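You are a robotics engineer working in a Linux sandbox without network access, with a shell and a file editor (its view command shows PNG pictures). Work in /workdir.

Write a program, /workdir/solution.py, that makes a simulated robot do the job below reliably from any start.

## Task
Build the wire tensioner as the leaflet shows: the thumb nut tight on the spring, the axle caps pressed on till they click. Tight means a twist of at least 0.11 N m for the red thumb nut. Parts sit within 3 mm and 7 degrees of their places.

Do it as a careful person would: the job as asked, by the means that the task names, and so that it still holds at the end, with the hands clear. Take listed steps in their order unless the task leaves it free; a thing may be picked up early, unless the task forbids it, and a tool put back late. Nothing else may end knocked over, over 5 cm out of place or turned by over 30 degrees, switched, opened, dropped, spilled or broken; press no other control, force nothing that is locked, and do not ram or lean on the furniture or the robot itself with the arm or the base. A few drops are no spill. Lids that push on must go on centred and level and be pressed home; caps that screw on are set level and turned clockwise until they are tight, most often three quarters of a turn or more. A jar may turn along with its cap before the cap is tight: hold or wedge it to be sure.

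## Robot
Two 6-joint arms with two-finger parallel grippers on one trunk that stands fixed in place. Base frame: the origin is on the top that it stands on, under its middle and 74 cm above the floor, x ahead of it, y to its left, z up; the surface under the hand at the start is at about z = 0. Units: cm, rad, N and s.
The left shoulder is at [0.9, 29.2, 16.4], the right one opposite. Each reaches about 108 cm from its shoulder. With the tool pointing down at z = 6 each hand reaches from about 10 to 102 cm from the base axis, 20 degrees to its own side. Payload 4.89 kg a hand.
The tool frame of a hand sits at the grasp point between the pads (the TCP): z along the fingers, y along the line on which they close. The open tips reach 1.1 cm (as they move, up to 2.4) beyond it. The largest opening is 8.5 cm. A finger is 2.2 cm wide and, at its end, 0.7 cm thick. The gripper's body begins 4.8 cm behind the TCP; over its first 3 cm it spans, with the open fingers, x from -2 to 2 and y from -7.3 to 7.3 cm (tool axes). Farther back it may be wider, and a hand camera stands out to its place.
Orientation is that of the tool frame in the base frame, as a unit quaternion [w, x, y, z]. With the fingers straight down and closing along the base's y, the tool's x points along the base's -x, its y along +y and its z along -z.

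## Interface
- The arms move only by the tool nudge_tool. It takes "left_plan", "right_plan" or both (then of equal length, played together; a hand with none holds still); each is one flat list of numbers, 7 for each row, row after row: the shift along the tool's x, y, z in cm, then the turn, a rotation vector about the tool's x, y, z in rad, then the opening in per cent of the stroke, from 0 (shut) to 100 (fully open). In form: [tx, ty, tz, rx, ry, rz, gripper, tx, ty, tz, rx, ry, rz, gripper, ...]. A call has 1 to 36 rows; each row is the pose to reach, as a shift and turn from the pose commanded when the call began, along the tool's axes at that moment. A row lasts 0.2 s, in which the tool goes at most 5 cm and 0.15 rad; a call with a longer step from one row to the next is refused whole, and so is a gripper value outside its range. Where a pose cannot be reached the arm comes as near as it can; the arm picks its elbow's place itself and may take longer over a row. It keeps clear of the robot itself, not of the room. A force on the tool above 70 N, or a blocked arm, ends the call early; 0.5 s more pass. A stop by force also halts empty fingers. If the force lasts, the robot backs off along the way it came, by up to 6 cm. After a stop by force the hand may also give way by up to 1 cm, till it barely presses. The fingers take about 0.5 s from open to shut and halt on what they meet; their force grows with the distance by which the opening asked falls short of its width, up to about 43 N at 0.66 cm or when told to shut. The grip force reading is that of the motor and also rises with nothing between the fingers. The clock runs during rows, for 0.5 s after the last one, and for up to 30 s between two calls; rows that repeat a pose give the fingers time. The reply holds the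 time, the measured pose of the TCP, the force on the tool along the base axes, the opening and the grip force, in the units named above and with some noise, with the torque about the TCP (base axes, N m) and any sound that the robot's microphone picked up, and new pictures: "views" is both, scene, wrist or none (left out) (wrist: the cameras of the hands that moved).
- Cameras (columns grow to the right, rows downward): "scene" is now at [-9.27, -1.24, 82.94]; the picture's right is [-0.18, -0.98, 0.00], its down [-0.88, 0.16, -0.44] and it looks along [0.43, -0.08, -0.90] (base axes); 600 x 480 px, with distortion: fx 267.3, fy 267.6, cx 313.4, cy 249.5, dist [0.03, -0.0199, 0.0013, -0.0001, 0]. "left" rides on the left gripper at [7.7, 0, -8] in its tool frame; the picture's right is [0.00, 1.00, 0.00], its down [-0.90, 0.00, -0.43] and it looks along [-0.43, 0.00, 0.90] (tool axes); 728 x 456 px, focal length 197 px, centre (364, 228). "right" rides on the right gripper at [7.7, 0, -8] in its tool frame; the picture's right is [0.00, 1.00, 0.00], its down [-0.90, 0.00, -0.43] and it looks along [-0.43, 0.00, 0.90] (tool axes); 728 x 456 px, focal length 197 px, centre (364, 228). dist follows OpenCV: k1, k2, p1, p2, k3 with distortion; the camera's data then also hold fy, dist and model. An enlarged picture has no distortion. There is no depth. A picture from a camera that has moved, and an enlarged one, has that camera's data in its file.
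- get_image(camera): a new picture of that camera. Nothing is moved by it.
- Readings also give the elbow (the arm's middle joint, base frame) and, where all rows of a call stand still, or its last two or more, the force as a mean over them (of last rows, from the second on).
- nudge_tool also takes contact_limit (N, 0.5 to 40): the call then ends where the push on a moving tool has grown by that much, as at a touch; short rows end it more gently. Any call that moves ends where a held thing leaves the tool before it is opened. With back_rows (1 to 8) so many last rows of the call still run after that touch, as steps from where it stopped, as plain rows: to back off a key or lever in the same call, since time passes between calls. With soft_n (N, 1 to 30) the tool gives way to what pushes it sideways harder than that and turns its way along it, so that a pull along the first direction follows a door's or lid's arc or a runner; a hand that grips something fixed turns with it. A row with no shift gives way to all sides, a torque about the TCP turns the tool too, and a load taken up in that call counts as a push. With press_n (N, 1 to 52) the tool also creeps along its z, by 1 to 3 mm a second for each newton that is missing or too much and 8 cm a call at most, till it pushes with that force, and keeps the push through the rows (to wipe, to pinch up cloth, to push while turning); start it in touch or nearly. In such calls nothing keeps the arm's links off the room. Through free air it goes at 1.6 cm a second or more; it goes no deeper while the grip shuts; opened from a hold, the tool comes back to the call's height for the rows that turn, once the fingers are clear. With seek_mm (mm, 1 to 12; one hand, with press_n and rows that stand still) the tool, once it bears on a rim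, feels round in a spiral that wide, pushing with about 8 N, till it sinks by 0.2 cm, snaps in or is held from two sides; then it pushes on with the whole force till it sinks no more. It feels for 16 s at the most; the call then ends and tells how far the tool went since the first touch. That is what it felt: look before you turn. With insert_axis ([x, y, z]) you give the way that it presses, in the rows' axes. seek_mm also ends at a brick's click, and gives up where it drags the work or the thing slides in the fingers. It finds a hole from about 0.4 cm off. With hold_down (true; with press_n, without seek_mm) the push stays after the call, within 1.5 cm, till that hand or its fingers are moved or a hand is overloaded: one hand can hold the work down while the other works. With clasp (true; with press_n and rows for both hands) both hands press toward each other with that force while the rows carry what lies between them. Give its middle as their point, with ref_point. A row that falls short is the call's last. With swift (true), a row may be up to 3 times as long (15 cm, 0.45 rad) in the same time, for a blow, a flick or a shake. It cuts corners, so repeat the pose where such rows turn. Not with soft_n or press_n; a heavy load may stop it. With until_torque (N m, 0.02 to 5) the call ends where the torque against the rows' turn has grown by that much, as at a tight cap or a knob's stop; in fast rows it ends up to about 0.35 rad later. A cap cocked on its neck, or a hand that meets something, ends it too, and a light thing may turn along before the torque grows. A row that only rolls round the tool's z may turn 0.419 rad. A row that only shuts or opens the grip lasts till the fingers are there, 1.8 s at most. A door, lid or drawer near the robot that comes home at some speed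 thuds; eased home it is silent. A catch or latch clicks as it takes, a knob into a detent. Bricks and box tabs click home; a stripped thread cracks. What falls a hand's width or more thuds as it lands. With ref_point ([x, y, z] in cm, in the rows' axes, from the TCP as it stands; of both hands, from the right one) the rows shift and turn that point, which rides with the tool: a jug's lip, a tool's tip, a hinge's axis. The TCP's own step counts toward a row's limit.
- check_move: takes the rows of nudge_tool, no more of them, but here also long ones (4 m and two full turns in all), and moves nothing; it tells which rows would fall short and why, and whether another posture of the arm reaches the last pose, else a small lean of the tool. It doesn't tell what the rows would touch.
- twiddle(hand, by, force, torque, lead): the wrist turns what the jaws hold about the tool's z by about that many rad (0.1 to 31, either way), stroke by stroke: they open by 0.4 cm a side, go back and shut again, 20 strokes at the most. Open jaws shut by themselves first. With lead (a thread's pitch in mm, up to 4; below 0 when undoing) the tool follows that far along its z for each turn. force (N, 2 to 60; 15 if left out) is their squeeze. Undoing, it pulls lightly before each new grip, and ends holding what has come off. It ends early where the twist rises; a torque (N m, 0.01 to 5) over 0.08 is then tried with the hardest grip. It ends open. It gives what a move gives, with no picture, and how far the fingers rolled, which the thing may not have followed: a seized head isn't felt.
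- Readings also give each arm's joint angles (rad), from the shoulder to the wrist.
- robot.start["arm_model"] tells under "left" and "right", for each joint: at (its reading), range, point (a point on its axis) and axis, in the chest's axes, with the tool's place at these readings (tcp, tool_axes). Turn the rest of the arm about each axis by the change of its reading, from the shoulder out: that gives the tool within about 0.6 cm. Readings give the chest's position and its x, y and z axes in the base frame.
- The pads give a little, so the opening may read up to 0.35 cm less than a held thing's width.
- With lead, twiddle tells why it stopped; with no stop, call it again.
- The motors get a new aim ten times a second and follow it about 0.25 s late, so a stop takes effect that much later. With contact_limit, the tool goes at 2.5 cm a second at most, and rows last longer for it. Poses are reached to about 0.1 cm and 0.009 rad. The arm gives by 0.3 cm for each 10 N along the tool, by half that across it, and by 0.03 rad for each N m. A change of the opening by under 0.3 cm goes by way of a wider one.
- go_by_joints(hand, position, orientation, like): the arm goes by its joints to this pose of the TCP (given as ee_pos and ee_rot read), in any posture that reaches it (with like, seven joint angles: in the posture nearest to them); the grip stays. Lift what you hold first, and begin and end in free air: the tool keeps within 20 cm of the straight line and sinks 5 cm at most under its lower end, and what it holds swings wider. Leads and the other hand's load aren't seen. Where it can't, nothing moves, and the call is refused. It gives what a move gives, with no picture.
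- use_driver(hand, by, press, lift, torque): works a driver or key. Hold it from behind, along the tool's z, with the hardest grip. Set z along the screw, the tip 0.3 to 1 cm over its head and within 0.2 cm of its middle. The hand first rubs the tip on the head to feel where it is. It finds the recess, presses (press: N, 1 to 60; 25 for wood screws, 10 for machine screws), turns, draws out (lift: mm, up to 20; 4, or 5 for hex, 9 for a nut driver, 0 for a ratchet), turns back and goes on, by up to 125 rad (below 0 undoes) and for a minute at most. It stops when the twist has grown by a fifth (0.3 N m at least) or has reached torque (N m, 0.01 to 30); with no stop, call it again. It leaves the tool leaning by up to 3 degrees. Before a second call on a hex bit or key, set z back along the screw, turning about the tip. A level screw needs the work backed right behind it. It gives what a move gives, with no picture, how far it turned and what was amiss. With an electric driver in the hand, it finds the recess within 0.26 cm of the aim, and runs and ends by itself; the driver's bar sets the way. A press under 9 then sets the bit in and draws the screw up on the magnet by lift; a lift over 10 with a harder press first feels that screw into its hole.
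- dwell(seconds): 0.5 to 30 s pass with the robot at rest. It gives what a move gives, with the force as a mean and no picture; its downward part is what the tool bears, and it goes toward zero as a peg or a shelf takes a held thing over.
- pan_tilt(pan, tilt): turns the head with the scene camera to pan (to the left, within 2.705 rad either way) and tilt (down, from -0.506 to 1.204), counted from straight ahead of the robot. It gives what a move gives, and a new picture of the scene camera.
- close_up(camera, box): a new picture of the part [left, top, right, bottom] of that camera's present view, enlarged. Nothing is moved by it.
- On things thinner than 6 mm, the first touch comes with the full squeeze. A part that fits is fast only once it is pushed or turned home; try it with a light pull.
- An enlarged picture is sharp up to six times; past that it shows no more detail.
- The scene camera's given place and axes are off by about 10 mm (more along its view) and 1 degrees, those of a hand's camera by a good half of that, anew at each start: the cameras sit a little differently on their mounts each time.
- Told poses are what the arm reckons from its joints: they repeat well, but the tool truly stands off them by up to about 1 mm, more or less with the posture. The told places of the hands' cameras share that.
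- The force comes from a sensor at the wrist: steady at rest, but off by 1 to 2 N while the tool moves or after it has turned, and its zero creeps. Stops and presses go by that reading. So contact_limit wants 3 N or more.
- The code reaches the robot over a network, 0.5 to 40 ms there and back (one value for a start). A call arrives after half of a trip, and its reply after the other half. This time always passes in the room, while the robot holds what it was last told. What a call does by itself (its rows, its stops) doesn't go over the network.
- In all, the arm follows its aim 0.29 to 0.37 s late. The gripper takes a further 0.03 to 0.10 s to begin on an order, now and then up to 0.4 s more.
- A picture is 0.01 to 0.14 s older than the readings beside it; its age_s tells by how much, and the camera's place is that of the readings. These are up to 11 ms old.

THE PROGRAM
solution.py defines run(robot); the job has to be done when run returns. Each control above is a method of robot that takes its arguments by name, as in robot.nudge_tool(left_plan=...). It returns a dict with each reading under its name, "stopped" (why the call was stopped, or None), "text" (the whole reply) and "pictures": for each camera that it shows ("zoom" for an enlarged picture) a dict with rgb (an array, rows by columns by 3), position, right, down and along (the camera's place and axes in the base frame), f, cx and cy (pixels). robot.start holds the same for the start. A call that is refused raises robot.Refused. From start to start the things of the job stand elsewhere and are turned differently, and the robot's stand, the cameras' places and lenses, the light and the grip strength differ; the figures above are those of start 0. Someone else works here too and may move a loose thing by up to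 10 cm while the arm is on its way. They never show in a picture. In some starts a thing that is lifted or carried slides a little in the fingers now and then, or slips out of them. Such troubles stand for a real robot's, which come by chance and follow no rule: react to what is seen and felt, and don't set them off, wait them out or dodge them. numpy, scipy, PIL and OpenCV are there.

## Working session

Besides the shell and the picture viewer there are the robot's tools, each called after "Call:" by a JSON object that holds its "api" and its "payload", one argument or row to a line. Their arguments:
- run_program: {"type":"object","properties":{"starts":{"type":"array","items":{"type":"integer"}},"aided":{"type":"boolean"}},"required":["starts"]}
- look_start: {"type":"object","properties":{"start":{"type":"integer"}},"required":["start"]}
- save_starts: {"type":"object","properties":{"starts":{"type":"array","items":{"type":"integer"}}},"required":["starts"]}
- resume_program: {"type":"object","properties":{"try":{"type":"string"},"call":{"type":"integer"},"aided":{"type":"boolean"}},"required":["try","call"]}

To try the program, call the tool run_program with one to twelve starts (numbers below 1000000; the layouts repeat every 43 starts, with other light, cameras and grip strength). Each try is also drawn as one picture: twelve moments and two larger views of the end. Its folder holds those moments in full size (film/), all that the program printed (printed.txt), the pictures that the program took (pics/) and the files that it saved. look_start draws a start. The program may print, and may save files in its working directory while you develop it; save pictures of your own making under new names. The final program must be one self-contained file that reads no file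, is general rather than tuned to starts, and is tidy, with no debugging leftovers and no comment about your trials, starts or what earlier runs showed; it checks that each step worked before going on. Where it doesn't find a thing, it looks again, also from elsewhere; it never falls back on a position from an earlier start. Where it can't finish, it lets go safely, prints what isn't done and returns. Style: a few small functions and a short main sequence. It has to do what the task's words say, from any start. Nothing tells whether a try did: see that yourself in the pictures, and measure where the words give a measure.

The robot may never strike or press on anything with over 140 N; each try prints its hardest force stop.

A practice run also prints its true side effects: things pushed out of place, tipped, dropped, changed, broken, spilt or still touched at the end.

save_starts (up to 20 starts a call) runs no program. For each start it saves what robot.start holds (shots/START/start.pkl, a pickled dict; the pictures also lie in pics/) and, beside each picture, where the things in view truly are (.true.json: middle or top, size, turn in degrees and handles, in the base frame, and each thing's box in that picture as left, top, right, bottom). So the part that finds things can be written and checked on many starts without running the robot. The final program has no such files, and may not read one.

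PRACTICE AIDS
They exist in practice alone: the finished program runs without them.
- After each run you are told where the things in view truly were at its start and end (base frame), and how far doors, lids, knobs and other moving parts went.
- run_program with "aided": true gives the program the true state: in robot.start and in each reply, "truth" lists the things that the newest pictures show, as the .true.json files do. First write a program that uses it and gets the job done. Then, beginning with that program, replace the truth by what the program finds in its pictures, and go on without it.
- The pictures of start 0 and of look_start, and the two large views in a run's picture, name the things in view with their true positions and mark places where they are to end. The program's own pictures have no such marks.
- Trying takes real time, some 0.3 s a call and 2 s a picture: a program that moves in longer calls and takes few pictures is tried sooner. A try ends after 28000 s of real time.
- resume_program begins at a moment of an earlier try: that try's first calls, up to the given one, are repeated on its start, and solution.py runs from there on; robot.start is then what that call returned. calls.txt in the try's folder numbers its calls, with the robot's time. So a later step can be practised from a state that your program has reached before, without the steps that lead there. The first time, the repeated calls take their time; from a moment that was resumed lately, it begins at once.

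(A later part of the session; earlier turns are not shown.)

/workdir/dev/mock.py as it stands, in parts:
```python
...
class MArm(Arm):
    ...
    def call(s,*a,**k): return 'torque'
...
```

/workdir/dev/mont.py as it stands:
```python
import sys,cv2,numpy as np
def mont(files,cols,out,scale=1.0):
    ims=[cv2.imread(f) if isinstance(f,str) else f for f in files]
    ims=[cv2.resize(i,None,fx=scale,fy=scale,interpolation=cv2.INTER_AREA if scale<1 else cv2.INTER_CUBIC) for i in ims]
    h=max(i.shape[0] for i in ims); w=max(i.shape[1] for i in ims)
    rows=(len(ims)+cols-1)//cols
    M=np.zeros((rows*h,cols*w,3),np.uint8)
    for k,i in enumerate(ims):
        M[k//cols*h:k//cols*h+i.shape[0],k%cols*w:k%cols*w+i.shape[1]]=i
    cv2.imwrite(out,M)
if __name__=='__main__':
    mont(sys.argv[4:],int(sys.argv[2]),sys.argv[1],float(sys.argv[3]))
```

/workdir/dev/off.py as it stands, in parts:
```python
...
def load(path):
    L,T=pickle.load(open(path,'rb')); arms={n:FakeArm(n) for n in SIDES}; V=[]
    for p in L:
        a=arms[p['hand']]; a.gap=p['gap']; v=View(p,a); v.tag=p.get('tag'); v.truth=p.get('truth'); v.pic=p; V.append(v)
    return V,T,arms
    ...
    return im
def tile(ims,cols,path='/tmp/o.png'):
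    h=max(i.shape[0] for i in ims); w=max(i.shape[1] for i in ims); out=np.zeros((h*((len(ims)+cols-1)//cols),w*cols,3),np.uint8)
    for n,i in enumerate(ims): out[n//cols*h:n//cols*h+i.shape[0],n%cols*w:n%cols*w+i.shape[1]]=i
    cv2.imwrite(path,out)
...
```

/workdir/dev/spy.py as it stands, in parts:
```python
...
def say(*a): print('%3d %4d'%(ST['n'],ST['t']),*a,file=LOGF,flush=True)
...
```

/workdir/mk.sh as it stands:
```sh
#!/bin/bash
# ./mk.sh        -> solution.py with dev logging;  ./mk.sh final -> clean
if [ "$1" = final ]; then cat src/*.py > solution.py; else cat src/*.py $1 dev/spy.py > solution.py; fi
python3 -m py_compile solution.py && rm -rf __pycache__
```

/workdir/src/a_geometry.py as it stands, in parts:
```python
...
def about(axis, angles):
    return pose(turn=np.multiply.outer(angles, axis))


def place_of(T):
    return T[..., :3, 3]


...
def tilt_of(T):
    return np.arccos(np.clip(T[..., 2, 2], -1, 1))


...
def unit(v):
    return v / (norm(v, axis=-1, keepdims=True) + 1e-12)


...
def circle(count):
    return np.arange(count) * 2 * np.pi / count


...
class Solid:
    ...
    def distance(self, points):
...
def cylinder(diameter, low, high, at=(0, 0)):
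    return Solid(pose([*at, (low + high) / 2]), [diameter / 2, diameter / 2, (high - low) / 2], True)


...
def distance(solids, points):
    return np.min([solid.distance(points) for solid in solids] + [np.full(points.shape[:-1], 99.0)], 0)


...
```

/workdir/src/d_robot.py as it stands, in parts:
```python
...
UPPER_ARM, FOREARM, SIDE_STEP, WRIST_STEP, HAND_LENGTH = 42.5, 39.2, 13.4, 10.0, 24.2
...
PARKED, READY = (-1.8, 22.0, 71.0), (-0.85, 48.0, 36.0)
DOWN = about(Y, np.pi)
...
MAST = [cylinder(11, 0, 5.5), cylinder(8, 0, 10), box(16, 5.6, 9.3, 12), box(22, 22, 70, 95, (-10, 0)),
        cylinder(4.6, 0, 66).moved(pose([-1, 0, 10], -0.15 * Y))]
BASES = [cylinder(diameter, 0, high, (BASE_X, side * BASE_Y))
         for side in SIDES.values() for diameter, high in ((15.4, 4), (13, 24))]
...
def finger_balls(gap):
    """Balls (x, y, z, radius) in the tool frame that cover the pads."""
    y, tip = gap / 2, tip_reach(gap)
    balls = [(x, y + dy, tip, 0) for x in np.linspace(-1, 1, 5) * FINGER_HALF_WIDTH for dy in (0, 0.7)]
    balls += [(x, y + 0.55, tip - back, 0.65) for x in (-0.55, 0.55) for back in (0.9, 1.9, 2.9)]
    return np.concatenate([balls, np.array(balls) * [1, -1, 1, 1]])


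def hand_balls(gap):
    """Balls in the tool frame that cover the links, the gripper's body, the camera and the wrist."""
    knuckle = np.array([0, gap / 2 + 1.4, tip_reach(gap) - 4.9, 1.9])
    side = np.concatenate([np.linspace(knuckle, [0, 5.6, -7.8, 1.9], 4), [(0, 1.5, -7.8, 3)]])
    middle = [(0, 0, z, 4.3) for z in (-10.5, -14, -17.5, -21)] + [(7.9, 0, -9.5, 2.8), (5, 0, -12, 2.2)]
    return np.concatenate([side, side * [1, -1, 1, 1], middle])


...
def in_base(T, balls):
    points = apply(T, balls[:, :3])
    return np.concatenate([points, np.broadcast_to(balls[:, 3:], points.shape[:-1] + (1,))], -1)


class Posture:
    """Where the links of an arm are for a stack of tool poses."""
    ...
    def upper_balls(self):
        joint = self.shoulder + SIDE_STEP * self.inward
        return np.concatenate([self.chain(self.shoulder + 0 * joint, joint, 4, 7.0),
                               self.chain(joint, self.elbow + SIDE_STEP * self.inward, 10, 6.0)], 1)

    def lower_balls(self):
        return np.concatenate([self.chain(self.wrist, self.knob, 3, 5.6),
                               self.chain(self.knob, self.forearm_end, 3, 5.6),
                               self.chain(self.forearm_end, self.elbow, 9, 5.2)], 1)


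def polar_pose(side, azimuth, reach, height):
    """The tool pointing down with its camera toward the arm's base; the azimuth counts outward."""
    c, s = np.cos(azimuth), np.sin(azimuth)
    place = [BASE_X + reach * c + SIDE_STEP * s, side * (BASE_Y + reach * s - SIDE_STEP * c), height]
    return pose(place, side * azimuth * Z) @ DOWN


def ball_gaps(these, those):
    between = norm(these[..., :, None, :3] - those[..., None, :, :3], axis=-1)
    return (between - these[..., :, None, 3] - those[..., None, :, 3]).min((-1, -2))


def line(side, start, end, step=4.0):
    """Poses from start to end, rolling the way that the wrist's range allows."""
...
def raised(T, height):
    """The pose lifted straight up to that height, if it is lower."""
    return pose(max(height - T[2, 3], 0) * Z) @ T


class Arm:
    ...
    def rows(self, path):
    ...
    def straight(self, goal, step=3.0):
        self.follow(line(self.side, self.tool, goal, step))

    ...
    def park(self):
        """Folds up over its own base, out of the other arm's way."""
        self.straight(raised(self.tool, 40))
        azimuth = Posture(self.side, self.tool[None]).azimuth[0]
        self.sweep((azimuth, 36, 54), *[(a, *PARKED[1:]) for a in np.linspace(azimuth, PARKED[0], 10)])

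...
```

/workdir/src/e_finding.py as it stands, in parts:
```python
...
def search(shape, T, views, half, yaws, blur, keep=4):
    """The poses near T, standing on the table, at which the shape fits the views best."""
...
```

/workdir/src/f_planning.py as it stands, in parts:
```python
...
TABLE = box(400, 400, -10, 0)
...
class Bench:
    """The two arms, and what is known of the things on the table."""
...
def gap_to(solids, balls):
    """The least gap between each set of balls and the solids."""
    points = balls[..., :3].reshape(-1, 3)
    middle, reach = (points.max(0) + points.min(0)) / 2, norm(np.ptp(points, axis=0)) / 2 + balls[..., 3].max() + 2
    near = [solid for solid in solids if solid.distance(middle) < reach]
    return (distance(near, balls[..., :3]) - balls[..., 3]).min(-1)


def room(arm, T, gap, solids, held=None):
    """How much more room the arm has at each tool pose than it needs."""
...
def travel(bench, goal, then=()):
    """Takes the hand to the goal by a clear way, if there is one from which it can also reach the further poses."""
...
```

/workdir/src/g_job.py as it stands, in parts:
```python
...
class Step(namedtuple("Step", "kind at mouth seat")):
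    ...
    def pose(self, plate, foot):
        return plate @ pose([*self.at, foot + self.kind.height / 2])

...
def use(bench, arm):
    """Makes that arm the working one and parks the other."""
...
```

```bash
cd /workdir && cat > dev/probe.py <<'E'

def devrun(robot):
    import pickle
    bench = Bench(robot)
    for arm in bench.arms: arm.park()
    out = []; rng = np.random.default_rng(1)
    for arm in bench.arms[::-1]:
        use(bench, arm); s = arm.side
        home = pose([30, 0, 22]) @ DOWN
        arm.straight(home)
        for n in range(170):
            y = -s * rng.uniform(-22, 38); z = rng.choice([3, 8, 16, 30])
            yaw = rng.uniform(-3.14, 3.14); lean = rng.choice([0, 0, 0.3, 0.6]); az = rng.uniform(-3.14, 3.14)
            R = pose(turn=lean * np.array([np.cos(az), np.sin(az), 0])) @ about(Z, yaw) @ DOWN
            a, b = pose([32, y, z]) @ R, pose([-4, y, z]) @ R
            if Posture(s, a[None]).leeway[0] < 1: continue
            first = line(s, arm.tool, a, 8.0); first = first[::-(len(first) // 5 + 1)][::-1]
            path = [*first, *[pose([x, y, z]) @ R for x in np.linspace(30, -2, 30)]]
            try: t = robot.check_move(**arm.rows(path))['text']
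            except robot.Refused as e: t = 'refused ' + str(e)
            out.append((s, np.array(path), len(first), t))
    pickle.dump(out, open('probe.pkl', 'wb'))
E
./mk.sh dev/probe.py
```

```text
(no output)
```

Call:
{"api": "run_program", "payload": {
  "starts": [0,19],
  "aided": true
}}

```text
start 0: the program ran to its end; ended at 46 s after 289 calls; force stops 0; side effects: none; picture: runs/013_start0/film.png
truly, at the start (base frame, cm): felt pad middle [25.3, 31.4, 1.3], turned -178.0 degrees; felt pad middle [14.8, 30.5, 0.9], turned 4.0 degrees; pressure disc middle [48.1, 27.7, 0.6], turned -47.0 degrees; brake spring middle [38.2, 2.9, 0.9], turned 117.0 degrees; large wire pulley middle [16.5, -27.9, 1.2], turned 49.0 degrees; small wire pulley middle [21.8, -16.5, 1.4], turned 126.0 degrees; wire guide middle [27.7, -21.6, 2.6], turned 92.0 degrees; red thumb nut middle [16.9, 4.6, 0.7], turned 128.0 degrees; tensioner leaflet middle [53.1, -2.6, 13.3], turned -97.0 degrees; grease tin middle [66.0, -51.0, 3.0], turned -78.0 degrees; flux tin middle [59.0, -59.0, 1.8], turned -78.0 degrees; pulley board middle [25.9, -20.9, 1.1], turned -91.0 degrees; tensioner plate middle [27.0, -1.0, 4.1], turned -90.0 degrees
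truly, at the end (base frame, cm): felt pad middle [25.3, 31.4, 1.3], turned -178.0 degrees; felt pad middle [14.8, 30.5, 0.9], turned 4.0 degrees; pressure disc middle [48.1, 27.7, 0.6], turned -47.0 degrees; brake spring middle [38.2, 2.9, 0.9], turned 117.0 degrees; large wire pulley middle [16.5, -27.9, 1.2], turned 49.0 degrees; small wire pulley middle [21.8, -16.5, 1.4], turned 126.0 degrees; wire guide middle [27.7, -21.6, 2.6], turned 92.0 degrees; red thumb nut middle [16.9, 4.6, 0.7], turned 128.0 degrees; tensioner plate middle [27.0, -1.0, 4.1], turned -90.0 degrees; tensioner leaflet middle [53.1, -2.6, 13.3], turned -97.0 degrees; pulley board middle [25.9, -20.9, 1.1], turned -91.0 degrees; brake board middle [25.3, 21.9, 0.8], turned -86.0 degrees

start 19: the program ran to its end; ended at 51 s after 289 calls; force stops 0; side effects: none; picture: runs/013_start19/film.png
truly, at the start (base frame, cm): felt pad middle [12.7, 6.1, 0.5], turned -40.0 degrees; felt pad middle [26.6, 25.0, 1.3], turned -13.0 degrees; pressure disc middle [25.9, 18.3, 1.4], turned -169.0 degrees; large wire pulley middle [13.9, -8.2, 0.6], turned 139.0 degrees; small wire pulley middle [32.5, -19.7, 1.4], turned 137.0 degrees; wire guide middle [27.8, -20.6, 2.6], turned 93.0 degrees; red thumb nut middle [12.3, 22.4, 0.7], turned 86.0 degrees; axle cap middle [21.4, -25.0, 1.6], turned 61.0 degrees; axle cap middle [25.5, -32.5, 0.7], turned -174.0 degrees; tensioner leaflet middle [51.8, -2.1, 13.3], turned -97.0 degrees; grease tin middle [66.0, -51.0, 3.0], turned -78.0 degrees; flux tin middle [59.0, -59.0, 1.8], turned -78.0 degrees; pulley board middle [28.4, -21.6, 1.1], turned -93.0 degrees
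truly, at the end (base frame, cm): felt pad middle [12.7, 6.1, 0.5], turned -40.0 degrees; felt pad middle [26.6, 25.0, 1.3], turned -13.0 degrees; pressure disc middle [25.9, 18.3, 1.4], turned -169.0 degrees; brake spring middle [9.8, 30.8, 0.9], turned 80.0 degrees; large wire pulley middle [13.9, -8.2, 0.6], turned 139.0 degrees; small wire pulley middle [32.5, -19.7, 1.4], turned 137.0 degrees; wire guide middle [27.8, -20.6, 2.6], turned 93.0 degrees; red thumb nut middle [12.3, 22.4, 0.7], turned 86.0 degrees; axle cap middle [21.4, -25.0, 1.6], turned 61.0 degrees; axle cap middle [25.5, -32.5, 0.7], turned -174.0 degrees; tensioner plate middle [27.0, -1.0, 4.1], turned -90.0 degrees; tensioner leaflet middle [51.8, -2.1, 13.3], turned -97.0 degrees; brake board middle [27.0, 20.5, 0.8], turned -90.0 degrees; pulley board middle [28.4, -21.6, 1.1], turned -93.0 degrees
```

```bash
cd /workdir/dev && cat > pr1.py <<'E'
from off import *
import re
A=pickle.load(open('/workdir/runs/013_start0/probe.pkl','rb')); B=pickle.load(open('/workdir/runs/013_start19/probe.pkl','rb'))
def first(t):
    m=re.search(r'\(row (\d+): ([^;]*)',t); return (int(m[1]),m[2]) if m else (None,t[:30])
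print(Counter((first(a[3])[0] or 0)-(first(b[3])[0] or 0) for a,b in zip(A,B)), Counter(first(a[3])[1] for a in A))
def seg(p,q): return np.linspace(p,q,40)
rows=[]
for s,path,n0,t in A:
    k,why=first(t)
    if k is None or k<=n0+1 or 'body' not in why: continue
    T=path[k-1:k]; P=Posture(s,T); j=P.shoulder+SIDE_STEP*P.inward[0]
    links=dict(upper=seg(j,P.elbow[0]+SIDE_STEP*P.inward[0]),fore=seg(P.forearm_end[0],P.elbow[0]),knob=seg(P.knob[0],P.forearm_end[0]),wrist=seg(P.wrist[0],P.knob[0]),hand=seg(P.wrist[0],place_of(T[0])))
    d={n:(np.hypot(v[:,0],v[:,1]).min(),v[np.hypot(v[:,0],v[:,1]).argmin()]) for n,v in links.items()}
    n=min(d,key=lambda n:d[n][0])
    ok=path[k-2:k-1]
    rows.append((n,s,place_of(T[0]).round(0),round(d[n][0],1),d[n][1].round(1),round(room(type('A',(),dict(side=s)),T,8.5,MAST)[0],1)))
for r in sorted(rows,key=lambda r:(r[0],r[4][2]))[::2]: print(*r)
E
python3 pr1.py
```

```text
Counter({0: 226, 1: 26, -1: 16, -35: 2, 4: 1, 2: 1, -6: 1}) Counter({"the arm would meet the robot's body": 136, 'every row is in reach': 97, 'joint 6 at its end (1 is at the shoulder)': 23, 'the arm would meet the other arm': 17})
fore -1 [ 4. 26. 30.] 6.6 [ 6.6 -0.2 48.1] -0.5
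hand -1 [9. 4. 3.] 10.0 [9.  4.4 3. ] -2.8
hand 1 [10. 22.  3.] 23.9 [10.1 21.7  3. ] -3.7
hand -1 [ 7. -2.  8.] 7.2 [ 6.8 -2.2  8. ] -1.3
hand -1 [ 7. -1.  8.] 6.8 [ 6.8 -0.6  8. ] -2.0
hand 1 [ 2. -6.  8.] 6.2 [ 2.4 -5.8  8. ] -1.7
hand 1 [2. 9. 3.] 9.1 [ 4.9  7.7 12.5] -2.1
hand 1 [ 5.  0. 16.] 4.6 [ 4.6  0.1 16. ] -1.4
hand 1 [4. 7. 8.] 7.6 [ 3.5  6.8 16.1] -2.4
hand 1 [8. 4. 3.] 8.7 [ 7.9  3.5 16.7] -2.9
hand 1 [ 7. 20.  8.] 21.5 [ 6.8 20.4 19.8] -16.8
hand 1 [10. -6.  8.] 7.3 [ 6.8  2.7 21.8] -2.8
hand 1 [8. 7. 3.] 10.8 [ 7.9  7.3 22.9] -0.9
hand -1 [-2. -3. 30.] 3.9 [-2.  -3.3 31.9] -6.3
hand -1 [ 1.  3. 30.] 2.8 [ 2.2  1.7 34.7] -5.6
hand -1 [ 7. -1. 30.] 2.5 [ 1.4  2.1 39.2] -5.9
hand -1 [ 6. -7. 30.] 0.8 [-0.6 -0.5 42.8] -4.9
knob 1 [ -1. -30.   8.] 7.6 [ 0.9 -7.5 22.5] -0.1
knob -1 [-1. 17.  3.] 7.0 [ 0.7  7.  27.2] -0.7
knob -1 [ 4. 10.  3.] 1.4 [ 1.4  0.3 27.2] -3.2
knob 1 [  4. -10.   3.] 1.4 [ 1.4 -0.3 27.2] -3.2
knob 1 [ 9. -1.  3.] 7.3 [ 3.9 -6.2 28.2] -1.0
knob -1 [ 0. 29. 16.] 7.3 [ 0.8  7.3 30.3] -0.5
knob -1 [ 1. 15.  8.] 5.2 [ 0.8  5.2 32.2] -1.5
knob 1 [  1. -10.   8.] 0.0 [-0.  -0.  32.2] -4.3
knob -1 [ 8. -2.  8.] 1.5 [ 0.4  1.4 32.7] -3.8
knob 1 [  6. -10.  16.] 2.5 [ 0.4 -2.4 40.1] -3.7
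knob -1 [-2. 16. 16.] 6.2 [ 0.5  6.2 40.2] -1.2
knob 1 [ -1. -13.  16.] 2.7 [ 0.3 -2.7 40.2] -3.6
knob 1 [ -1. -10.  16.] 0.3 [-0.1 -0.3 40.2] -4.8
knob 1 [ 0. -8. 16.] 4.6 [ 4.4  1.2 40.2] -1.3
upper 1 [24. 21.  3.] 28.7 [ 0.5 28.7 29.6] -1.5
upper -1 [21. 38.  3.] 7.6 [ 5.2 -5.6 42.1] 1.1
upper -1 [20. 36.  3.] 7.9 [ 1.5 -7.7 44.5] -2.3
upper 1 [ 11. -29.   3.] 11.0 [ 6.6  8.8 46.1] -0.2
upper -1 [19. 30.  3.] 11.0 [  3.6 -10.4  47.7] 2.2
upper -1 [19. 30.  3.] 11.5 [  0.8 -11.5  48.4] 1.6
upper -1 [11. 30.  3.] 13.5 [  4.5 -12.8  50. ] 1.8
upper 1 [ 13. -26.   3.] 13.6 [ 0.9 13.6 50.4] 2.2
wrist 1 [17. -2.  3.] 2.3 [ 2.2  0.5 23.4] -2.5
wrist -1 [  1. -10.   3.] 5.4 [ 4.4 -3.1 26.1] -0.5
wrist -1 [9. 1. 3.] 8.1 [ 7.6 -3.  27.2] -3.6
wrist -1 [  8. -17.   3.] 19.1 [  7.9 -17.4  27.2] -7.3
wrist -1 [ 11. -18.   3.] 21.1 [ 11.2 -17.9  27.2] -5.9
wrist -1 [6. 2. 3.] 4.8 [ 4.7 -1.4 27.2] -4.5
wrist -1 [7. 8. 3.] 4.3 [ 4.1 -1.3 27.2] -0.9
wrist -1 [ 4. -7.  3.] 7.7 [ 3.5 -6.9 27.2] -3.3
wrist 1 [16. 19.  3.] 24.9 [13.7 20.8 27.2] -3.7
wrist 1 [ 4. -9.  3.] 1.5 [ 1.4  0.4 27.2] -3.2
wrist 1 [9. 4. 3.] 9.8 [ 8.9  4.1 27.2] -3.4
wrist 1 [10.  2.  3.] 10.0 [ 9.   4.2 27.2] -2.6
wrist 1 [11. -8.  8.] 1.1 [ 0.9  0.7 28. ] -3.6
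wrist -1 [ 6. -0.  8.] 5.5 [ 5.2 -1.8 32.2] -1.7
wrist 1 [ 7. -4.  8.] 5.3 [ 5.1  1.5 32.2] -2.4
wrist 1 [ 8. -2.  8.] 6.8 [ 6.4  2.3 32.2] -1.9
wrist 1 [6. 8. 8.] 9.5 [ 5.7  7.6 32.2] -1.8
wrist 1 [8. 1. 8.] 7.6 [ 7.1  2.7 32.2] -2.4
wrist -1 [8. 1. 8.] 4.0 [ 3.8 -1.  33.5] -1.8
wrist -1 [11. -5. 16.] 0.9 [-0.9  0.1 36.5] -3.7
wrist -1 [ -1. -13.  16.] 10.6 [-6.2 -8.6 39.1] -7.2
wrist -1 [ 0. -6. 16.] 6.4 [ 0.2 -6.4 40.2] -6.0
wrist -1 [ 1. -0. 16.] 1.4 [ 1.3 -0.5 40.2] -2.1
wrist 1 [ 6. 21. 16.] 22.2 [ 5.7 21.4 40.2] -20.2
wrist 1 [ 5. -6. 16.] 3.0 [ 2.9  0.9 40.2] -0.5
wrist 1 [-1. -4. 16.] 1.4 [-1.4 -0.3 40.2] -4.1
wrist 1 [ 2.  8. 30.] 2.1 [ 2.1  0.4 53.8] -3.3
wrist -1 [ 1.  6. 30.] 0.2 [ 0.2 -0.1 54.2] -4.0
wrist 1 [ 0.  4. 30.] 4.0 [ 0.2  4.  54.2] -7.3
```

```bash
cd /workdir/dev && cat > pr2.py <<'E'
from off import *
import re
A=pickle.load(open('/workdir/runs/013_start0/probe.pkl','rb'))+pickle.load(open('/workdir/runs/013_start19/probe.pkl','rb'))
def first(t):
    m=re.search(r'\(row (\d+): ([^;]*)',t); return (int(m[1]),m[2]) if m else (None,t[:30])
rows=[]
for s,path,n0,t in A[:len(A)//2]:
    k,why=first(t)
    if k is None or k<=n0+1 or 'joint' in why: continue
    T=path[k-1:k]; P=Posture(s,T); pk=Posture(-s,polar_pose(-s,*PARKED)[None])
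    r=room(type('A',(),dict(side=s)),T,8.5,MAST)[0]
    if r<-0.6: continue
    hand,up,low=in_base(T,hand_balls(8.5)),P.upper_balls(),P.lower_balls(); ob=[b for b in BASES if b.T[1,3]*s<0]; pb=np.concatenate([pk.upper_balls(),pk.lower_balls()],1)
    print(s,why[18:],place_of(T[0]).round(0),'lean %d roll %.1f'%(np.degrees(tilt_of(T[0]@DOWN)),P.roll[0]),'room %.1f'%r,'| mast h/u/l',np.array([gap_to(MAST[-1:],x)[0] if 0 else (distance(MAST[-1:],x[...,:3])-x[...,3]).min() for x in(hand,up,low)]).round(1),
      'head',np.array([(distance(MAST[3:4],x[...,:3])-x[...,3]).min() for x in(up,low)]).round(1),
      'obase',np.array([(distance(ob,x[...,:3])-x[...,3]).min() for x in(hand,low)]).round(1),'oarm',np.array([ball_gaps(x,pb)[0] for x in(hand,up,low)]).round(1),'elbow',P.elbow[0].round(0))
E
python3 pr2.py; grep -h "check:" /workdir/runs/012_start7/log.txt | head -3; python3 - <<'E'
import pickle
A=pickle.load(open('/workdir/runs/013_start0/probe.pkl','rb'))
print([a[3][:600] for a in A if 'body' in a[3]][3])
d=pickle.load(open('/workdir/shots/0/start.pkl','rb')); print(d['arm_model'])
E
```

```text
-1  the robot's body [ 0. 29. 16.] lean 34 roll -0.9 room -0.5 | mast h/u/l [11.2 14.6 -0.2] head [13.2 15.8] obase [ 3.4 18.5] oarm [ 4.1 50.2 19.1] elbow [  8. -24.  55.]
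-1  the other arm [ 7. 27.  8.] lean 0 roll 1.1 room 0.1 | mast h/u/l [19.   8.8 11.2] head [12.9 17. ] obase [1.6 6.5] oarm [ 1.1 48.1  9.5] elbow [ 11. -19.  52.]
-1  the robot's body [21. 38.  3.] lean 0 roll 2.7 room 1.1 | mast h/u/l [36.8  3.9 17.8] head [22.2 27.3] obase [2.1 4.2] oarm [ 3.1 41.1  6.5] elbow [ 18. -10.  42.]
-1  the robot's body [19. 30.  3.] lean 17 roll 0.6 room 1.6 | mast h/u/l [21.7  5.4 14.3] head [15.6 20.2] obase [2.6 3.4] oarm [ 4.1 45.   5.5] elbow [ 14. -15.  48.]
-1  the other arm [ 0. 28. 16.] lean 0 roll 2.2 room 0.3 | mast h/u/l [19.8 10.5  9.3] head [12.9 15.7] obase [ 1.3 12.7] oarm [ 1.4 48.7  7.9] elbow [  8. -20.  53.]
-1  the other arm [13. 26.  3.] lean 0 roll 2.6 room -0.5 | mast h/u/l [22.5  7.3 13.9] head [13.9 19.2] obase [0.5 5.7] oarm [ 0.8 46.1  7.8] elbow [ 14. -17.  50.]
-1  the robot's body [19. 30.  3.] lean 0 roll -2.6 room 2.2 | mast h/u/l [29.8  6.3 18.3] head [16.4 22.1] obase [3.2 5.9] oarm [ 4.4 44.   8. ] elbow [ 16. -15.  48.]
-1  the robot's body [  1. -10.   3.] lean 17 roll -0.5 room -0.5 | mast h/u/l [ 1.1 28.2  0.4] head [21.8 25.6] obase [35.2 33.1] oarm [35.2 58.8 33.6] elbow [  6. -41.  59.]
-1  the robot's body [15. 32.  8.] lean 0 roll -1.8 room 0.3 | mast h/u/l [26.   6.  16.3] head [15.2 20.1] obase [1.8 5.1] oarm [ 1.3 45.1  8.1] elbow [ 14. -16.  49.]
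-1  the robot's body [11. 30.  3.] lean 34 roll -1.5 room 1.8 | mast h/u/l [20.4  8.8 11.6] head [14.4 21.3] obase [ 4.6 14.9] oarm [ 6.6 45.4 15.1] elbow [ 17. -18.  50.]
-1  the robot's body [13. 29.  8.] lean 0 roll -1.9 room 0.3 | mast h/u/l [23.7  7.2 16. ] head [13.9 19. ] obase [1.7 6. ] oarm [ 1.3 46.2  9. ] elbow [ 13. -17.  50.]
-1  the robot's body [ 4. 26. 30.] lean 34 roll -1.5 room -0.5 | mast h/u/l [11.4 21.5 -0.2] head [16.8 13.4] obase [11.4 28.3] oarm [10.9 54.2 18.7] elbow [  6. -30.  57.]
1  the robot's body [ 15. -33.   3.] lean 34 roll -2.5 room 2.1 | mast h/u/l [27.   9.  18.8] head [16.7 23.7] obase [ 3.6 14.1] oarm [ 3.2 44.1 14.4] elbow [19. 17. 48.]
1  the robot's body [ 13. -26.   3.] lean 0 roll -1.0 room 2.2 | mast h/u/l [19.6  7.4 13.7] head [13.8 19.1] obase [3.2 5.9] oarm [ 4.4 46.2  8. ] elbow [14. 18. 50.]
1  the robot's body [ 16. -32.   3.] lean 0 roll 1.8 room 1.3 | mast h/u/l [27.1  4.7 16.3] head [17.3 22.1] obase [2.3 2.3] oarm [ 2.4 43.7  4.8] elbow [15. 14. 47.]
1  the robot's body [ 5. -6. 16.] lean 0 roll -2.5 room -0.5 | mast h/u/l [-0.2 28.9  0.6] head [22.5 20.9] obase [20.1 28.2] oarm [20.9 59.5 30.6] elbow [ 6. 41. 59.]
1  the other arm [  9. -29.   8.] lean 0 roll 0.5 room 0.8 | mast h/u/l [20.3  7.  13.6] head [13.8 18. ] obase [2.2 4.8] oarm [ 1.8 46.9  7.8] elbow [12. 17. 50.]
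1  the robot's body [ 11. -29.   3.] lean 34 roll -1.4 room -0.2 | mast h/u/l [23.4  7.3 20.9] head [18.6 24.8] obase [ 1.2 10. ] oarm [ 0.8 43.1 10.5] elbow [19. 14. 46.]
1  the robot's body [ 17. -34.   3.] lean 34 roll -0.6 room 1.1 | mast h/u/l [29.3  8.4 22.7] head [21.6 28.1] obase [ 3.2 14.1] oarm [ 5.6 42.4 14.5] elbow [21. 13. 44.]
1  the robot's body [ -1. -30.   8.] lean 34 roll 0.4 room -0.1 | mast h/u/l [11.5  9.5  0.2] head [12.9 16.1] obase [ 4.6 14.9] oarm [ 4.9 48.4 16.4] elbow [ 9. 19. 52.]
176  289    check: right hand would fall short: row 6, 7, 8, 9, 10, 11, 12, 13, 14, 15, 16, 17, 18, 19, 20, 21, 22, 23, 24, 25, 26 (row 6: the arm would meet the robot's body; short by 0.0 cm and 0.157 rad; no clear posture reaches the last pose fro
177  289    check: right hand would fall short: row 5, 6, 7, 8, 9, 10, 11, 12, 13, 14, 15, 16, 17, 18, 19, 20, 21, 22, 23, 24, 25, 26 (row 5: the arm would meet the robot's body; short by 0.0 cm and 0.087 rad; no clear posture reaches the last pose 
178  289    check: right hand would fall short: row 5, 6, 7, 8, 9, 10, 11, 12, 13, 14, 15, 16, 17, 18, 19, 20, 21, 22, 23, 24, 25, 26 (row 5: the arm would meet the robot's body; short by 0.0 cm and 0.122 rad; no clear posture reaches the last pose 
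right hand would fall short: row 13, 14, 15, 16, 17, 18, 19, 20, 21, 22, 23, 24, 25, 26, 27, 28, 29, 30, 31, 32, 33 (row 13: the arm would meet the robot's body; short by 0.7 cm and 0.0 rad; no clear posture reaches the last pose from here)
{'left': {'at': [0.37821, 0.22445, 0.0, 1.33465, 1.55875, 1.57045, 0.37839], 'range': [[-2.96706, 2.96706], [-1.65806, 1.95477], [0.0, 0.0], [0.03491, 2.86234], [-1.15192, 4.76475], [-2.96706, 2.96706], [-3.05433, 3.05433]], 'point': [[6.0, 42.0, 0.0], [0.9, 29.18, 0.0], [0.9, 29.18, 0.0], [14.53, 37.86, 41.44], [50.96, 23.38, 41.9], [46.27, 11.58, 41.9], [55.56, 7.89, 31.89]], 'axis': [[0.0, 0.0, -1.0], [0.3692, 0.9293, 0.0], [0.0, 0.0, 0.0], [0.3692, 0.9293, 0.0], [-0.3692, -0.9293, 0.0], [0.9293, -0.3692, -0.0004], [0.0005, 0.0003, 1.0]], 'slides': [False, False, False, False, False, False, False], 'tcp': [55.55, 7.88, 17.69], 'tool_axes': [[-1.0, -0.0001, 0.0005], [-0.0001, 1.0, -0.0003], [-0.0005, -0.0003, -1.0]]}, 'right': {'at': [-0.23387, -0.08151, 0.0, 1.87152, 1.79088, 1.57237, -0.23405], 'range': [[-2.96706, 2.96706], [-1.65806, 1.95477], [0.0, 0.0], [0.03491, 2.86234], [-1.15192, 4.76475], [-2.96706, 2.96706], [-3.05433, 3.05433]], 'point': [[6.0, -42.0, 0.0], [9.2, -28.58, 0.0], [9.2, -28.58, 0.0], [2.8, -40.52, 42.36], [40.02, -49.38, 33.84], [42.96, -37.03, 33.84], [52.69, -39.36, 23.85]], 'axis': [[0.0, 0.0, 1.0], [0.2317, 0.9728, 0.0], [0.0, 0.0, 0.0], [0.2317, 0.9728, 0.0], [-0.2317, -0.9728, 0.0], [-0.9728, 0.2317, -0.0009], [0.0005, -0.0018, -1.0]], 'slides': [False, False, False, False, False, False, False], 'tcp': [52.7, -39.39, 9.64], 'tool_axes': [[-1.0, -0.0002, -0.0005], [-0.0002, 1.0, -0.0018], [0.0005, -0.0018, -1.0]]}}
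```

```bash
cd /workdir && cat > dev/probe.py <<'E'

def devrun(robot):
    import pickle
    bench = Bench(robot)
    for arm in bench.arms: arm.park()
    out = []; real = []; rng = np.random.default_rng(int(abs(robot.start['left_ee_pos'][0] * 100)))
    arm = bench.arms[int(robot.start['left_ee_pos'][0] > 60)]
    use(bench, arm); s = arm.side
    home = pose([28, -s * 15, 20]) @ DOWN
    arm.straight(home)
    base = np.array([6, -s * 42, 0.])
    def sample(zs):
        while True:
            a = rng.uniform(-1.9, 0.3); d = np.array([np.cos(a), -s * np.sin(a), 0]); z = rng.choice(zs)
            yaw = rng.uniform(-3.14, 3.14); lean = rng.choice([0, 0, 0.26, 0.52, 0.79]); az = np.arctan2(d[1], d[0]) + np.pi / 2 + rng.normal() * 0.7
            R = pose(turn=lean * np.array([np.cos(az), np.sin(az), 0])) @ about(Z, yaw) @ DOWN
            P = np.array([pose(base + r * d + z * Z) @ R for r in np.linspace(23, 8.5, 30)])
            if Posture(s, P).leeway.min() > 0.5 and room(arm, P[:1], 3, MAST)[0] > 1: return P
    for n in range(420):
        P = sample([3, 3, 7, 12])
        first = line(s, arm.tool, P[0], 8.0); first = first[::-(len(first) // 5 + 1)][::-1]
        path = [*first, *P]; arm.opening = rng.choice([2.5, 8.5])
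        try: t = robot.check_move(**arm.rows(path))['text']
        except robot.Refused as e: t = 'refused ' + str(e)
        out.append((s, np.array(path), len(first), t, arm.opening))
    for n in range(26):
        P = sample([7, 9]); arm.opening = rng.choice([2.5, 8.5])
        if gap_to([TABLE], in_base(P[:1], hand_balls(8.5)))[0] < 5: continue
        try:
            if not travel(bench, raised(P[0], 14)): continue
            arm.straight(P[0])
            t = robot.check_move(**arm.rows(P))['text']
            k = 30 if 'every' in t else int(re.search(r'row (\d+)', t)[1])
            st = arm.call('nudge_tool', **arm.rows(P[:k + 2]))
            real.append((s, P, t, st, arm.tool, arm.opening))
            arm.straight(P[0]); arm.straight(raised(P[0], 14))
        except Trouble as e: say(e)
    pickle.dump((out, real), open('probe.pkl', 'wb'))
E
./mk.sh dev/probe.py
```

```text
(no output)
```

Call:
{"api": "run_program", "payload": {
  "starts": [0,19],
  "aided": true
}}

```text
start 0: the program ran to its end; ended at 355 s after 605 calls; force stops 0; side effects: none; picture: runs/014_start0/film.png
truly, at the start (base frame, cm): felt pad middle [25.3, 31.4, 1.3], turned -178.0 degrees; felt pad middle [14.8, 30.5, 0.9], turned 4.0 degrees; pressure disc middle [48.1, 27.7, 0.6], turned -47.0 degrees; brake spring middle [38.2, 2.9, 0.9], turned 117.0 degrees; large wire pulley middle [16.5, -27.9, 1.2], turned 49.0 degrees; small wire pulley middle [21.8, -16.5, 1.4], turned 126.0 degrees; wire guide middle [27.7, -21.6, 2.6], turned 92.0 degrees; red thumb nut middle [16.9, 4.6, 0.7], turned 128.0 degrees; tensioner leaflet middle [53.1, -2.6, 13.3], turned -97.0 degrees; grease tin middle [66.0, -51.0, 3.0], turned -78.0 degrees;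 flux tin middle [59.0, -59.0, 1.8], turned -78.0 degrees; pulley board middle [25.9, -20.9, 1.1], turned -91.0 degrees; tensioner plate middle [27.0, -1.0, 4.1], turned -90.0 degrees
truly, at the end (base frame, cm): felt pad middle [25.3, 31.4, 1.3], turned -178.0 degrees; felt pad middle [14.8, 30.5, 0.9], turned 4.0 degrees; pressure disc middle [48.1, 27.7, 0.6], turned -47.0 degrees; brake spring middle [38.2, 2.9, 0.9], turned 117.0 degrees; large wire pulley middle [16.5, -27.9, 1.2], turned 49.0 degrees; small wire pulley middle [21.8, -16.5, 1.4], turned 126.0 degrees; wire guide middle [27.7, -21.6, 2.6], turned 92.0 degrees; red thumb nut middle [16.9, 4.6, 0.7], turned 128.0 degrees; pulley board middle [25.9, -20.9, 1.1], turned -91.0 degrees; flux tin middle [59.0, -59.0, 1.8], turned -78.0 degrees; grease tin middle [66.0, -51.0, 3.0], turned -78.0 degrees; tensioner plate middle [27.0, -1.0, 4.1], turned -90.0 degrees

start 19: the program ran to its end; ended at 333 s after 588 calls; force stops 0; side effects: none; picture: runs/014_start19/film.png
truly, at the start (base frame, cm): felt pad middle [12.7, 6.1, 0.5], turned -40.0 degrees; felt pad middle [26.6, 25.0, 1.3], turned -13.0 degrees; pressure disc middle [25.9, 18.3, 1.4], turned -169.0 degrees; large wire pulley middle [13.9, -8.2, 0.6], turned 139.0 degrees; small wire pulley middle [32.5, -19.7, 1.4], turned 137.0 degrees; wire guide middle [27.8, -20.6, 2.6], turned 93.0 degrees; red thumb nut middle [12.3, 22.4, 0.7], turned 86.0 degrees; axle cap middle [21.4, -25.0, 1.6], turned 61.0 degrees; axle cap middle [25.5, -32.5, 0.7], turned -174.0 degrees; tensioner leaflet middle [51.8, -2.1, 13.3], turned -97.0 degrees; grease tin middle [66.0, -51.0, 3.0], turned -78.0 degrees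; flux tin middle [59.0, -59.0, 1.8], turned -78.0 degrees; pulley board middle [28.4, -21.6, 1.1], turned -93.0 degrees
truly, at the end (base frame, cm): felt pad middle [12.7, 6.1, 0.5], turned -40.0 degrees; felt pad middle [26.6, 25.0, 1.3], turned -13.0 degrees; pressure disc middle [25.9, 18.3, 1.4], turned -169.0 degrees; brake spring middle [9.8, 30.8, 0.9], turned 80.0 degrees; large wire pulley middle [13.9, -8.2, 0.6], turned 139.0 degrees; small wire pulley middle [32.5, -19.7, 1.4], turned 137.0 degrees; wire guide middle [27.8, -20.6, 2.6], turned 93.0 degrees; red thumb nut middle [12.3, 22.4, 0.7], turned 86.0 degrees; axle cap middle [21.4, -25.0, 1.6], turned 61.0 degrees; axle cap middle [25.5, -32.5, 0.7], turned -174.0 degrees; brake board middle [27.0, 20.5, 0.8], turned -90.0 degrees; tensioner plate middle [27.0, -1.0, 4.1], turned -90.0 degrees
```

```bash
cd /workdir/dev && cat > pr3.py <<'E'
from off import *
import re
from scipy.optimize import least_squares
O=[];R=[]
for n in ('014_start0','014_start19'):
    o,r=pickle.load(open('/workdir/runs/%s/probe.pkl'%n,'rb')); O+=o; R+=r
def first(t):
    m=re.search(r'\(row (\d+): ([^;]*)(?:; short by ([\d.]+))?',t); return (int(m[1]),m[2]) if m else (None,t[:30])
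print(Counter((a[0],first(a[3])[1]) for a in O))
D=[]
for s,path,n0,t,gap in O:
    k,why=first(t)
    if k is None or k<=n0+1 or 'joint' in why: continue
    T=path[k-1].copy(); T[:3,3]=(place_of(path[k-1])+place_of(path[k-2]))/2
    D.append((s,T,gap,'body' in why))
def gaps(s,T,gap):
    P=Posture(s,T[None]); ob=[b for b in BASES if b.T[1,3]*s<0]; pk=Posture(-s,polar_pose(-s,*PARKED)[None]); pb=np.concatenate([pk.upper_balls(),pk.lower_balls()],1)
    h=in_base(T[None],hand_balls(gap)); l=P.lower_balls(); f=in_base(T[None],finger_balls(gap))
    return [(distance(ob,x[...,:3])-x[...,3]).min() for x in (f,h,l)]+[ball_gaps(h,pb)[0]]
G=np.array([gaps(*d[:3]) for d in D]); body=np.array([d[3] for d in D]); g=np.array([d[2] for d in D])
for gp in (2.5,8.5):
  for b in (True,False):
    m=(g==gp)&(body==b); print(gp,b,m.sum(),np.percentile(G[m,1:].min(1),[0,10,50,90,100]))
pickle.dump(D,open('/tmp/D.pkl','wb'))
for s,P,t,st,T,gap in R:
    k,why=first(t); r=norm((place_of(T)-[6,-s*42,0])[:2]); print(s,gap,why[18:],'check r',k and 23-0.5*(k-1),'real %.1f'%r,st and st[30:80],np.array(gaps(s,T,gap)).round(1))
E
python3 pr3.py
```

```text
Counter({(-1, 'the arm would meet the other arm'): 219, (1, 'the arm would meet the other arm'): 214, (1, "the arm would meet the robot's body"): 200, (-1, "the arm would meet the robot's body"): 194, (-1, 'every row is in reach'): 7, (1, 'every row is in reach'): 6})
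2.5 True 179 [-0.257  0.988  2.987  4.321  5.674]
2.5 False 220 [-3.3   -0.621  1.206  2.195  3.26 ]
8.5 True 215 [-0.43   1.383  2.953  4.313  5.769]
8.5 False 213 [-3.083 -1.074  0.617  1.986  2.507]
1 2.5  the other arm check r 14.0 real 14.7 None [4.6 1.1 5.3 0.7]
1 2.5  the other arm check r 13.0 real 13.6 None [4.7 2.9 4.5 2.4]
1 2.5  the other arm check r 12.5 real 12.8 None [3.2 2.1 4.  1.6]
1 8.5  the other arm check r 13.0 real 13.4 None [4.3 2.6 4.4 2.2]
1 2.5  the robot's body check r 12.0 real 12.7 None [ 2.9  5.2 11.9  6. ]
1 8.5  the robot's body check r 10.0 real 10.5 None [ 0.7 -0.4 10.5  0.3]
1 8.5  the other arm check r 11.0 real 11.7 None [ 0.8  1.9 15.3  1.5]
1 2.5  the other arm check r 14.0 real 14.5 None [4.5 0.5 5.2 0.2]
1 8.5  the robot's body check r 14.0 real 14.7 None [ 3.6  4.6 12.5  5.6]
1 8.5  the other arm check r 15.0 real 15.5 None [3.6 1.2 5.8 0.7]
1 8.5  the other arm check r 13.0 real 13.5 None [2.6 1.2 6.  0.9]
1 2.5  the robot's body check r 12.5 real 13.2 None [ 3.1  4.2 12.5  4.4]
1 8.5  the other arm check r 13.5 real 14.3 None [3.  1.6 6.5 1.1]
1 2.5  the other arm check r 13.0 real 13.4 None [4.6 2.5 4.3 2.1]
1 8.5  the robot's body check r 15.5 real 16.0 None [3.8 1.9 6.3 1.6]
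1 2.5  the robot's body check r 12.0 real 12.7 None [3.4 2.4 9.1 2. ]
1 8.5  the other arm check r 13.5 real 13.9 None [2.2 1.4 9.6 1.3]
1 8.5  the other arm check r 13.0 real 13.8 None [5.5 3.  6.1 2.8]
1 2.5  the other arm check r 13.5 real 14.2 None [ 5.3 -0.4  6.4 -0.7]
1 2.5  the other arm check r 15.0 real 15.2 None [ 5.7  0.3  5.7 -0.2]
1 2.5  the robot's body check r 12.5 real 13.0 None [ 2.9  4.  16.1  4.9]
1 2.5  the robot's body check r 11.0 real 11.7 None [ 1.9  4.1 10.6  5.1]
1 8.5  the other arm check r 16.5 real 16.9 None [ 7.6  0.3  7.  -0.2]
1 2.5  the other arm check r 15.5 real 16.2 None [ 7.7 -0.7  7.2 -1. ]
-1 2.5  the robot's body check r 12.0 real 12.8 None [ 3.6  3.6 11.6  3.1]
-1 8.5 ach check r None real 8.6 None [-0.3  1.1  9.7  1.1]
-1 8.5  the other arm check r 10.0 real 10.5 None [ 0.7  2.5 15.6  2.1]
-1 2.5  the robot's body check r 11.5 real 12.3 None [3.8 4.  8.8 3.8]
-1 8.5  the other arm check r 12.5 real 12.9 None [2.  1.6 9.4 1.4]
-1 8.5  the robot's body check r 15.5 real 15.8 None [3.7 2.4 6.1 1.9]
-1 2.5  the other arm check r 14.0 real 14.6 None [5.5 0.7 6.6 0.2]
-1 8.5  the robot's body check r 13.5 real 13.8 None [3.1 1.9 6.1 1.4]
-1 8.5  the robot's body check r 15.0 real 15.3 None [3.8 2.7 9.  2.7]
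-1 2.5  the other arm check r 14.0 real 14.6 None [5.3 1.4 6.7 0.9]
-1 8.5  the other arm check r 12.5 real 13.1 None [ 1.6  1.4 13.   1. ]
-1 2.5  the other arm check r 12.0 real 12.6 None [2.8 1.4 3.8 1. ]
-1 8.5  the other arm check r 14.0 real 14.8 None [ 2.9  1.8 10.1  1.7]
-1 8.5  the other arm check r 15.5 real 16.1 None [ 7.6 -0.5  7.7 -0.7]
-1 2.5  the other arm check r 12.5 real 13.1 None [5.  2.3 5.7 2.1]
-1 8.5  the robot's body check r 13.0 real 13.6 None [ 2.9  4.4 14.9  5.2]
-1 2.5  the robot's body check r 11.0 real 11.3 None [ 1.6  3.3 16.4  3.5]
-1 8.5  the other arm check r 10.5 real 11.3 None [3.4 3.  8.  2.8]
-1 2.5  the robot's body check r 12.0 real 12.3 None [ 3.   4.6 11.   5.2]
-1 2.5  the other arm check r 12.5 real 13.0 None [3.7 1.  8.9 0.6]
-1 8.5  the other arm check r 13.5 real 13.7 None [4.4 2.9 6.1 2.8]
-1 2.5  the other arm check r 13.5 real 14.1 None [4.2 1.4 4.9 1. ]
```

```bash
cd /workdir/dev && cat > pr4.py <<'E'
from off import *
D=pickle.load(open('/tmp/D.pkl','rb'))
im=np.full((900,1300,3),255,np.uint8)
for s,T,gap,body in D:
    d=np.array([6,-s*42,T[2,3]])-place_of(T); r=norm(d); loc=T[:3,:3].T@unit(d); a=np.arctan2(loc[1],loc[0]); lean=tilt_of(T@DOWN)
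    z=int(round(T[2,3])); col={3:(255,0,0),7:(0,160,0),12:(0,0,255)}[z]
    if lean<0.05: p=(int(325+a*100),int(440-(r-8)*30))
    else:
        if loc[2]<0.2: continue
        k=int(round(lean/0.26)); p=(int([975,325,975][k-1]+a*100),int([440,890,890][k-1]-(r-8)*30))
    cv2.circle(im,p,4 if gap>5 else 2,col,-1 if body else 1)
for y0 in (440,890):
    for r in range(8,22,2): cv2.line(im,(0,y0-(r-8)*30),(1300,y0-(r-8)*30),(220,220,220)); cv2.putText(im,str(r),(0,y0-(r-8)*30),0,0.4,(0,0,0))
cv2.imwrite('/tmp/o.png',im)
E
python3 pr4.py
```

```text
(no output)
```

View /tmp/o.png

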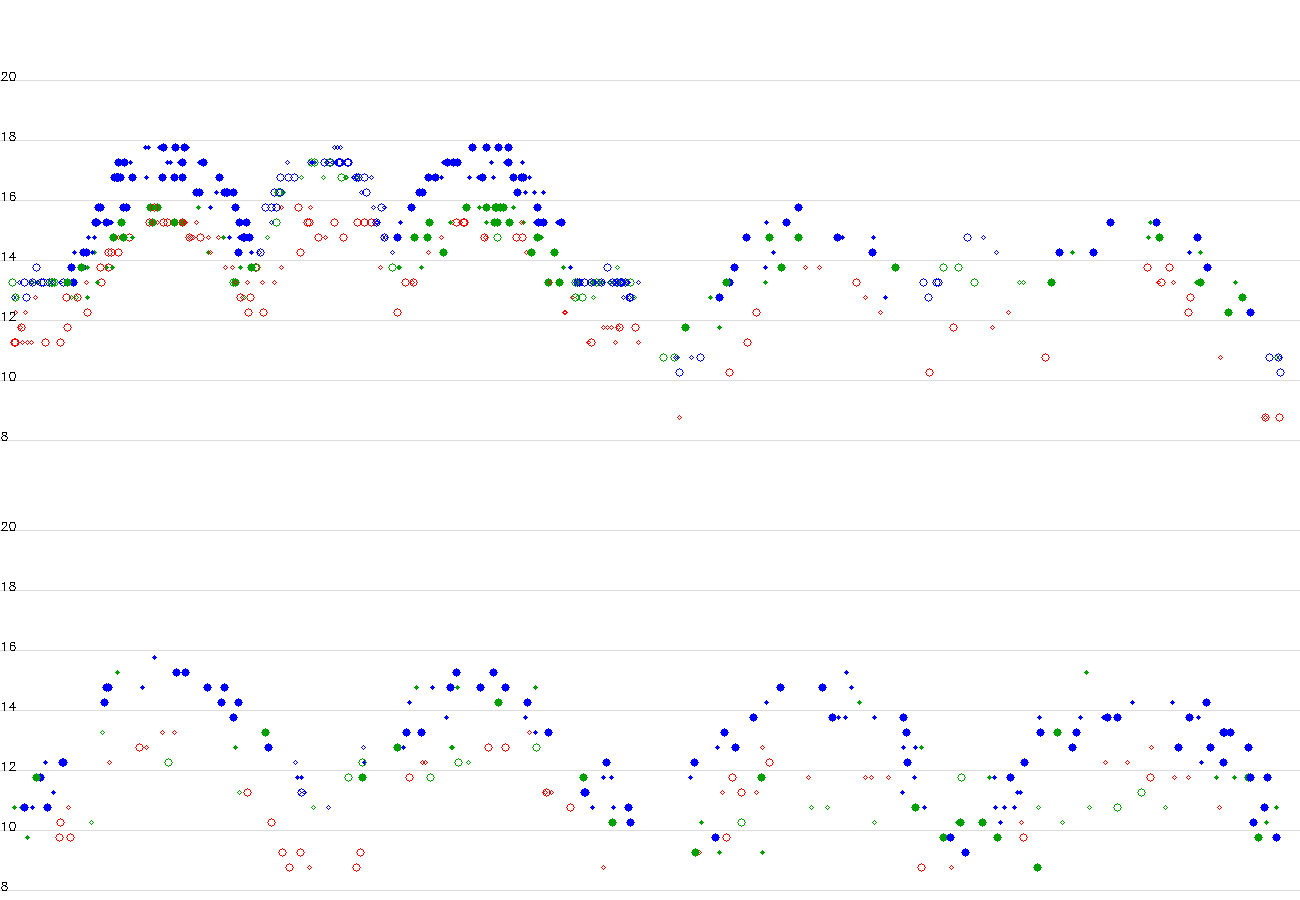

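```bash
cd /workdir/dev && cat > pr5.py <<'E'
from off import *
D=pickle.load(open('/tmp/D.pkl','rb'))
B=[]
for s,T,gap,body in D:
    P=Posture(s,T[None]); b=np.concatenate([in_base(T[None],hand_balls(8.5)),P.lower_balls(),in_base(T[None],finger_balls(8.5))],1)[0]
    b[:,:3]-=[6,-s*42,0]; B.append(b)
B=np.array(B); res=[]
for R1,H1,R2,m in itertools.product((7.7,8.5,9.3,10,11),(2,4,6,8),(5,5.5,6,6.5,7.5),(0,)):
    g=(distance([cylinder(2*R1,0,H1),cylinder(2*R2,0,24)],B[...,:3])-B[...,3]).min(1)
    res.append((np.percentile(g,98)-g.mean(),R1,H1,R2,np.percentile(g,[2,10,50,90,98,100]).round(1)))
for r in sorted(res,key=lambda r:r[0])[:6]: print(r)
print([r for r in res if r[1:4]==(7.7,4,6.5)])
E
python3 pr5.py
```

```text
(np.float64(1.3018906532304415), 8.5, 6, 6, array([-1.4,  0.3,  1.3,  2. ,  2.5,  3.4]))
(np.float64(1.3430669690530532), 9.3, 6, 6.5, array([-1.9, -0.4,  0.6,  1.4,  1.9,  2.9]))
(np.float64(1.348969760281213), 7.7, 6, 5, array([-0.4,  1.2,  2.1,  2.8,  3.4,  4.4]))
(np.float64(1.3923289256764182), 10, 8, 7.5, array([-2.9, -1.3, -0.3,  0.4,  1. ,  1.9]))
(np.float64(1.4077146080118377), 9.3, 6, 7.5, array([-2.9, -1.1,  0.2,  1. ,  1.5,  1.9]))
(np.float64(1.4114544127206365), 7.7, 6, 6, array([-1.4,  0.4,  1.7,  2.6,  2.9,  3.4]))
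[(np.float64(1.9878553536049302), 7.7, 4, 6.5, array([-1.9, -0.1,  1.6,  2.9,  3.4,  3.9]))]
```

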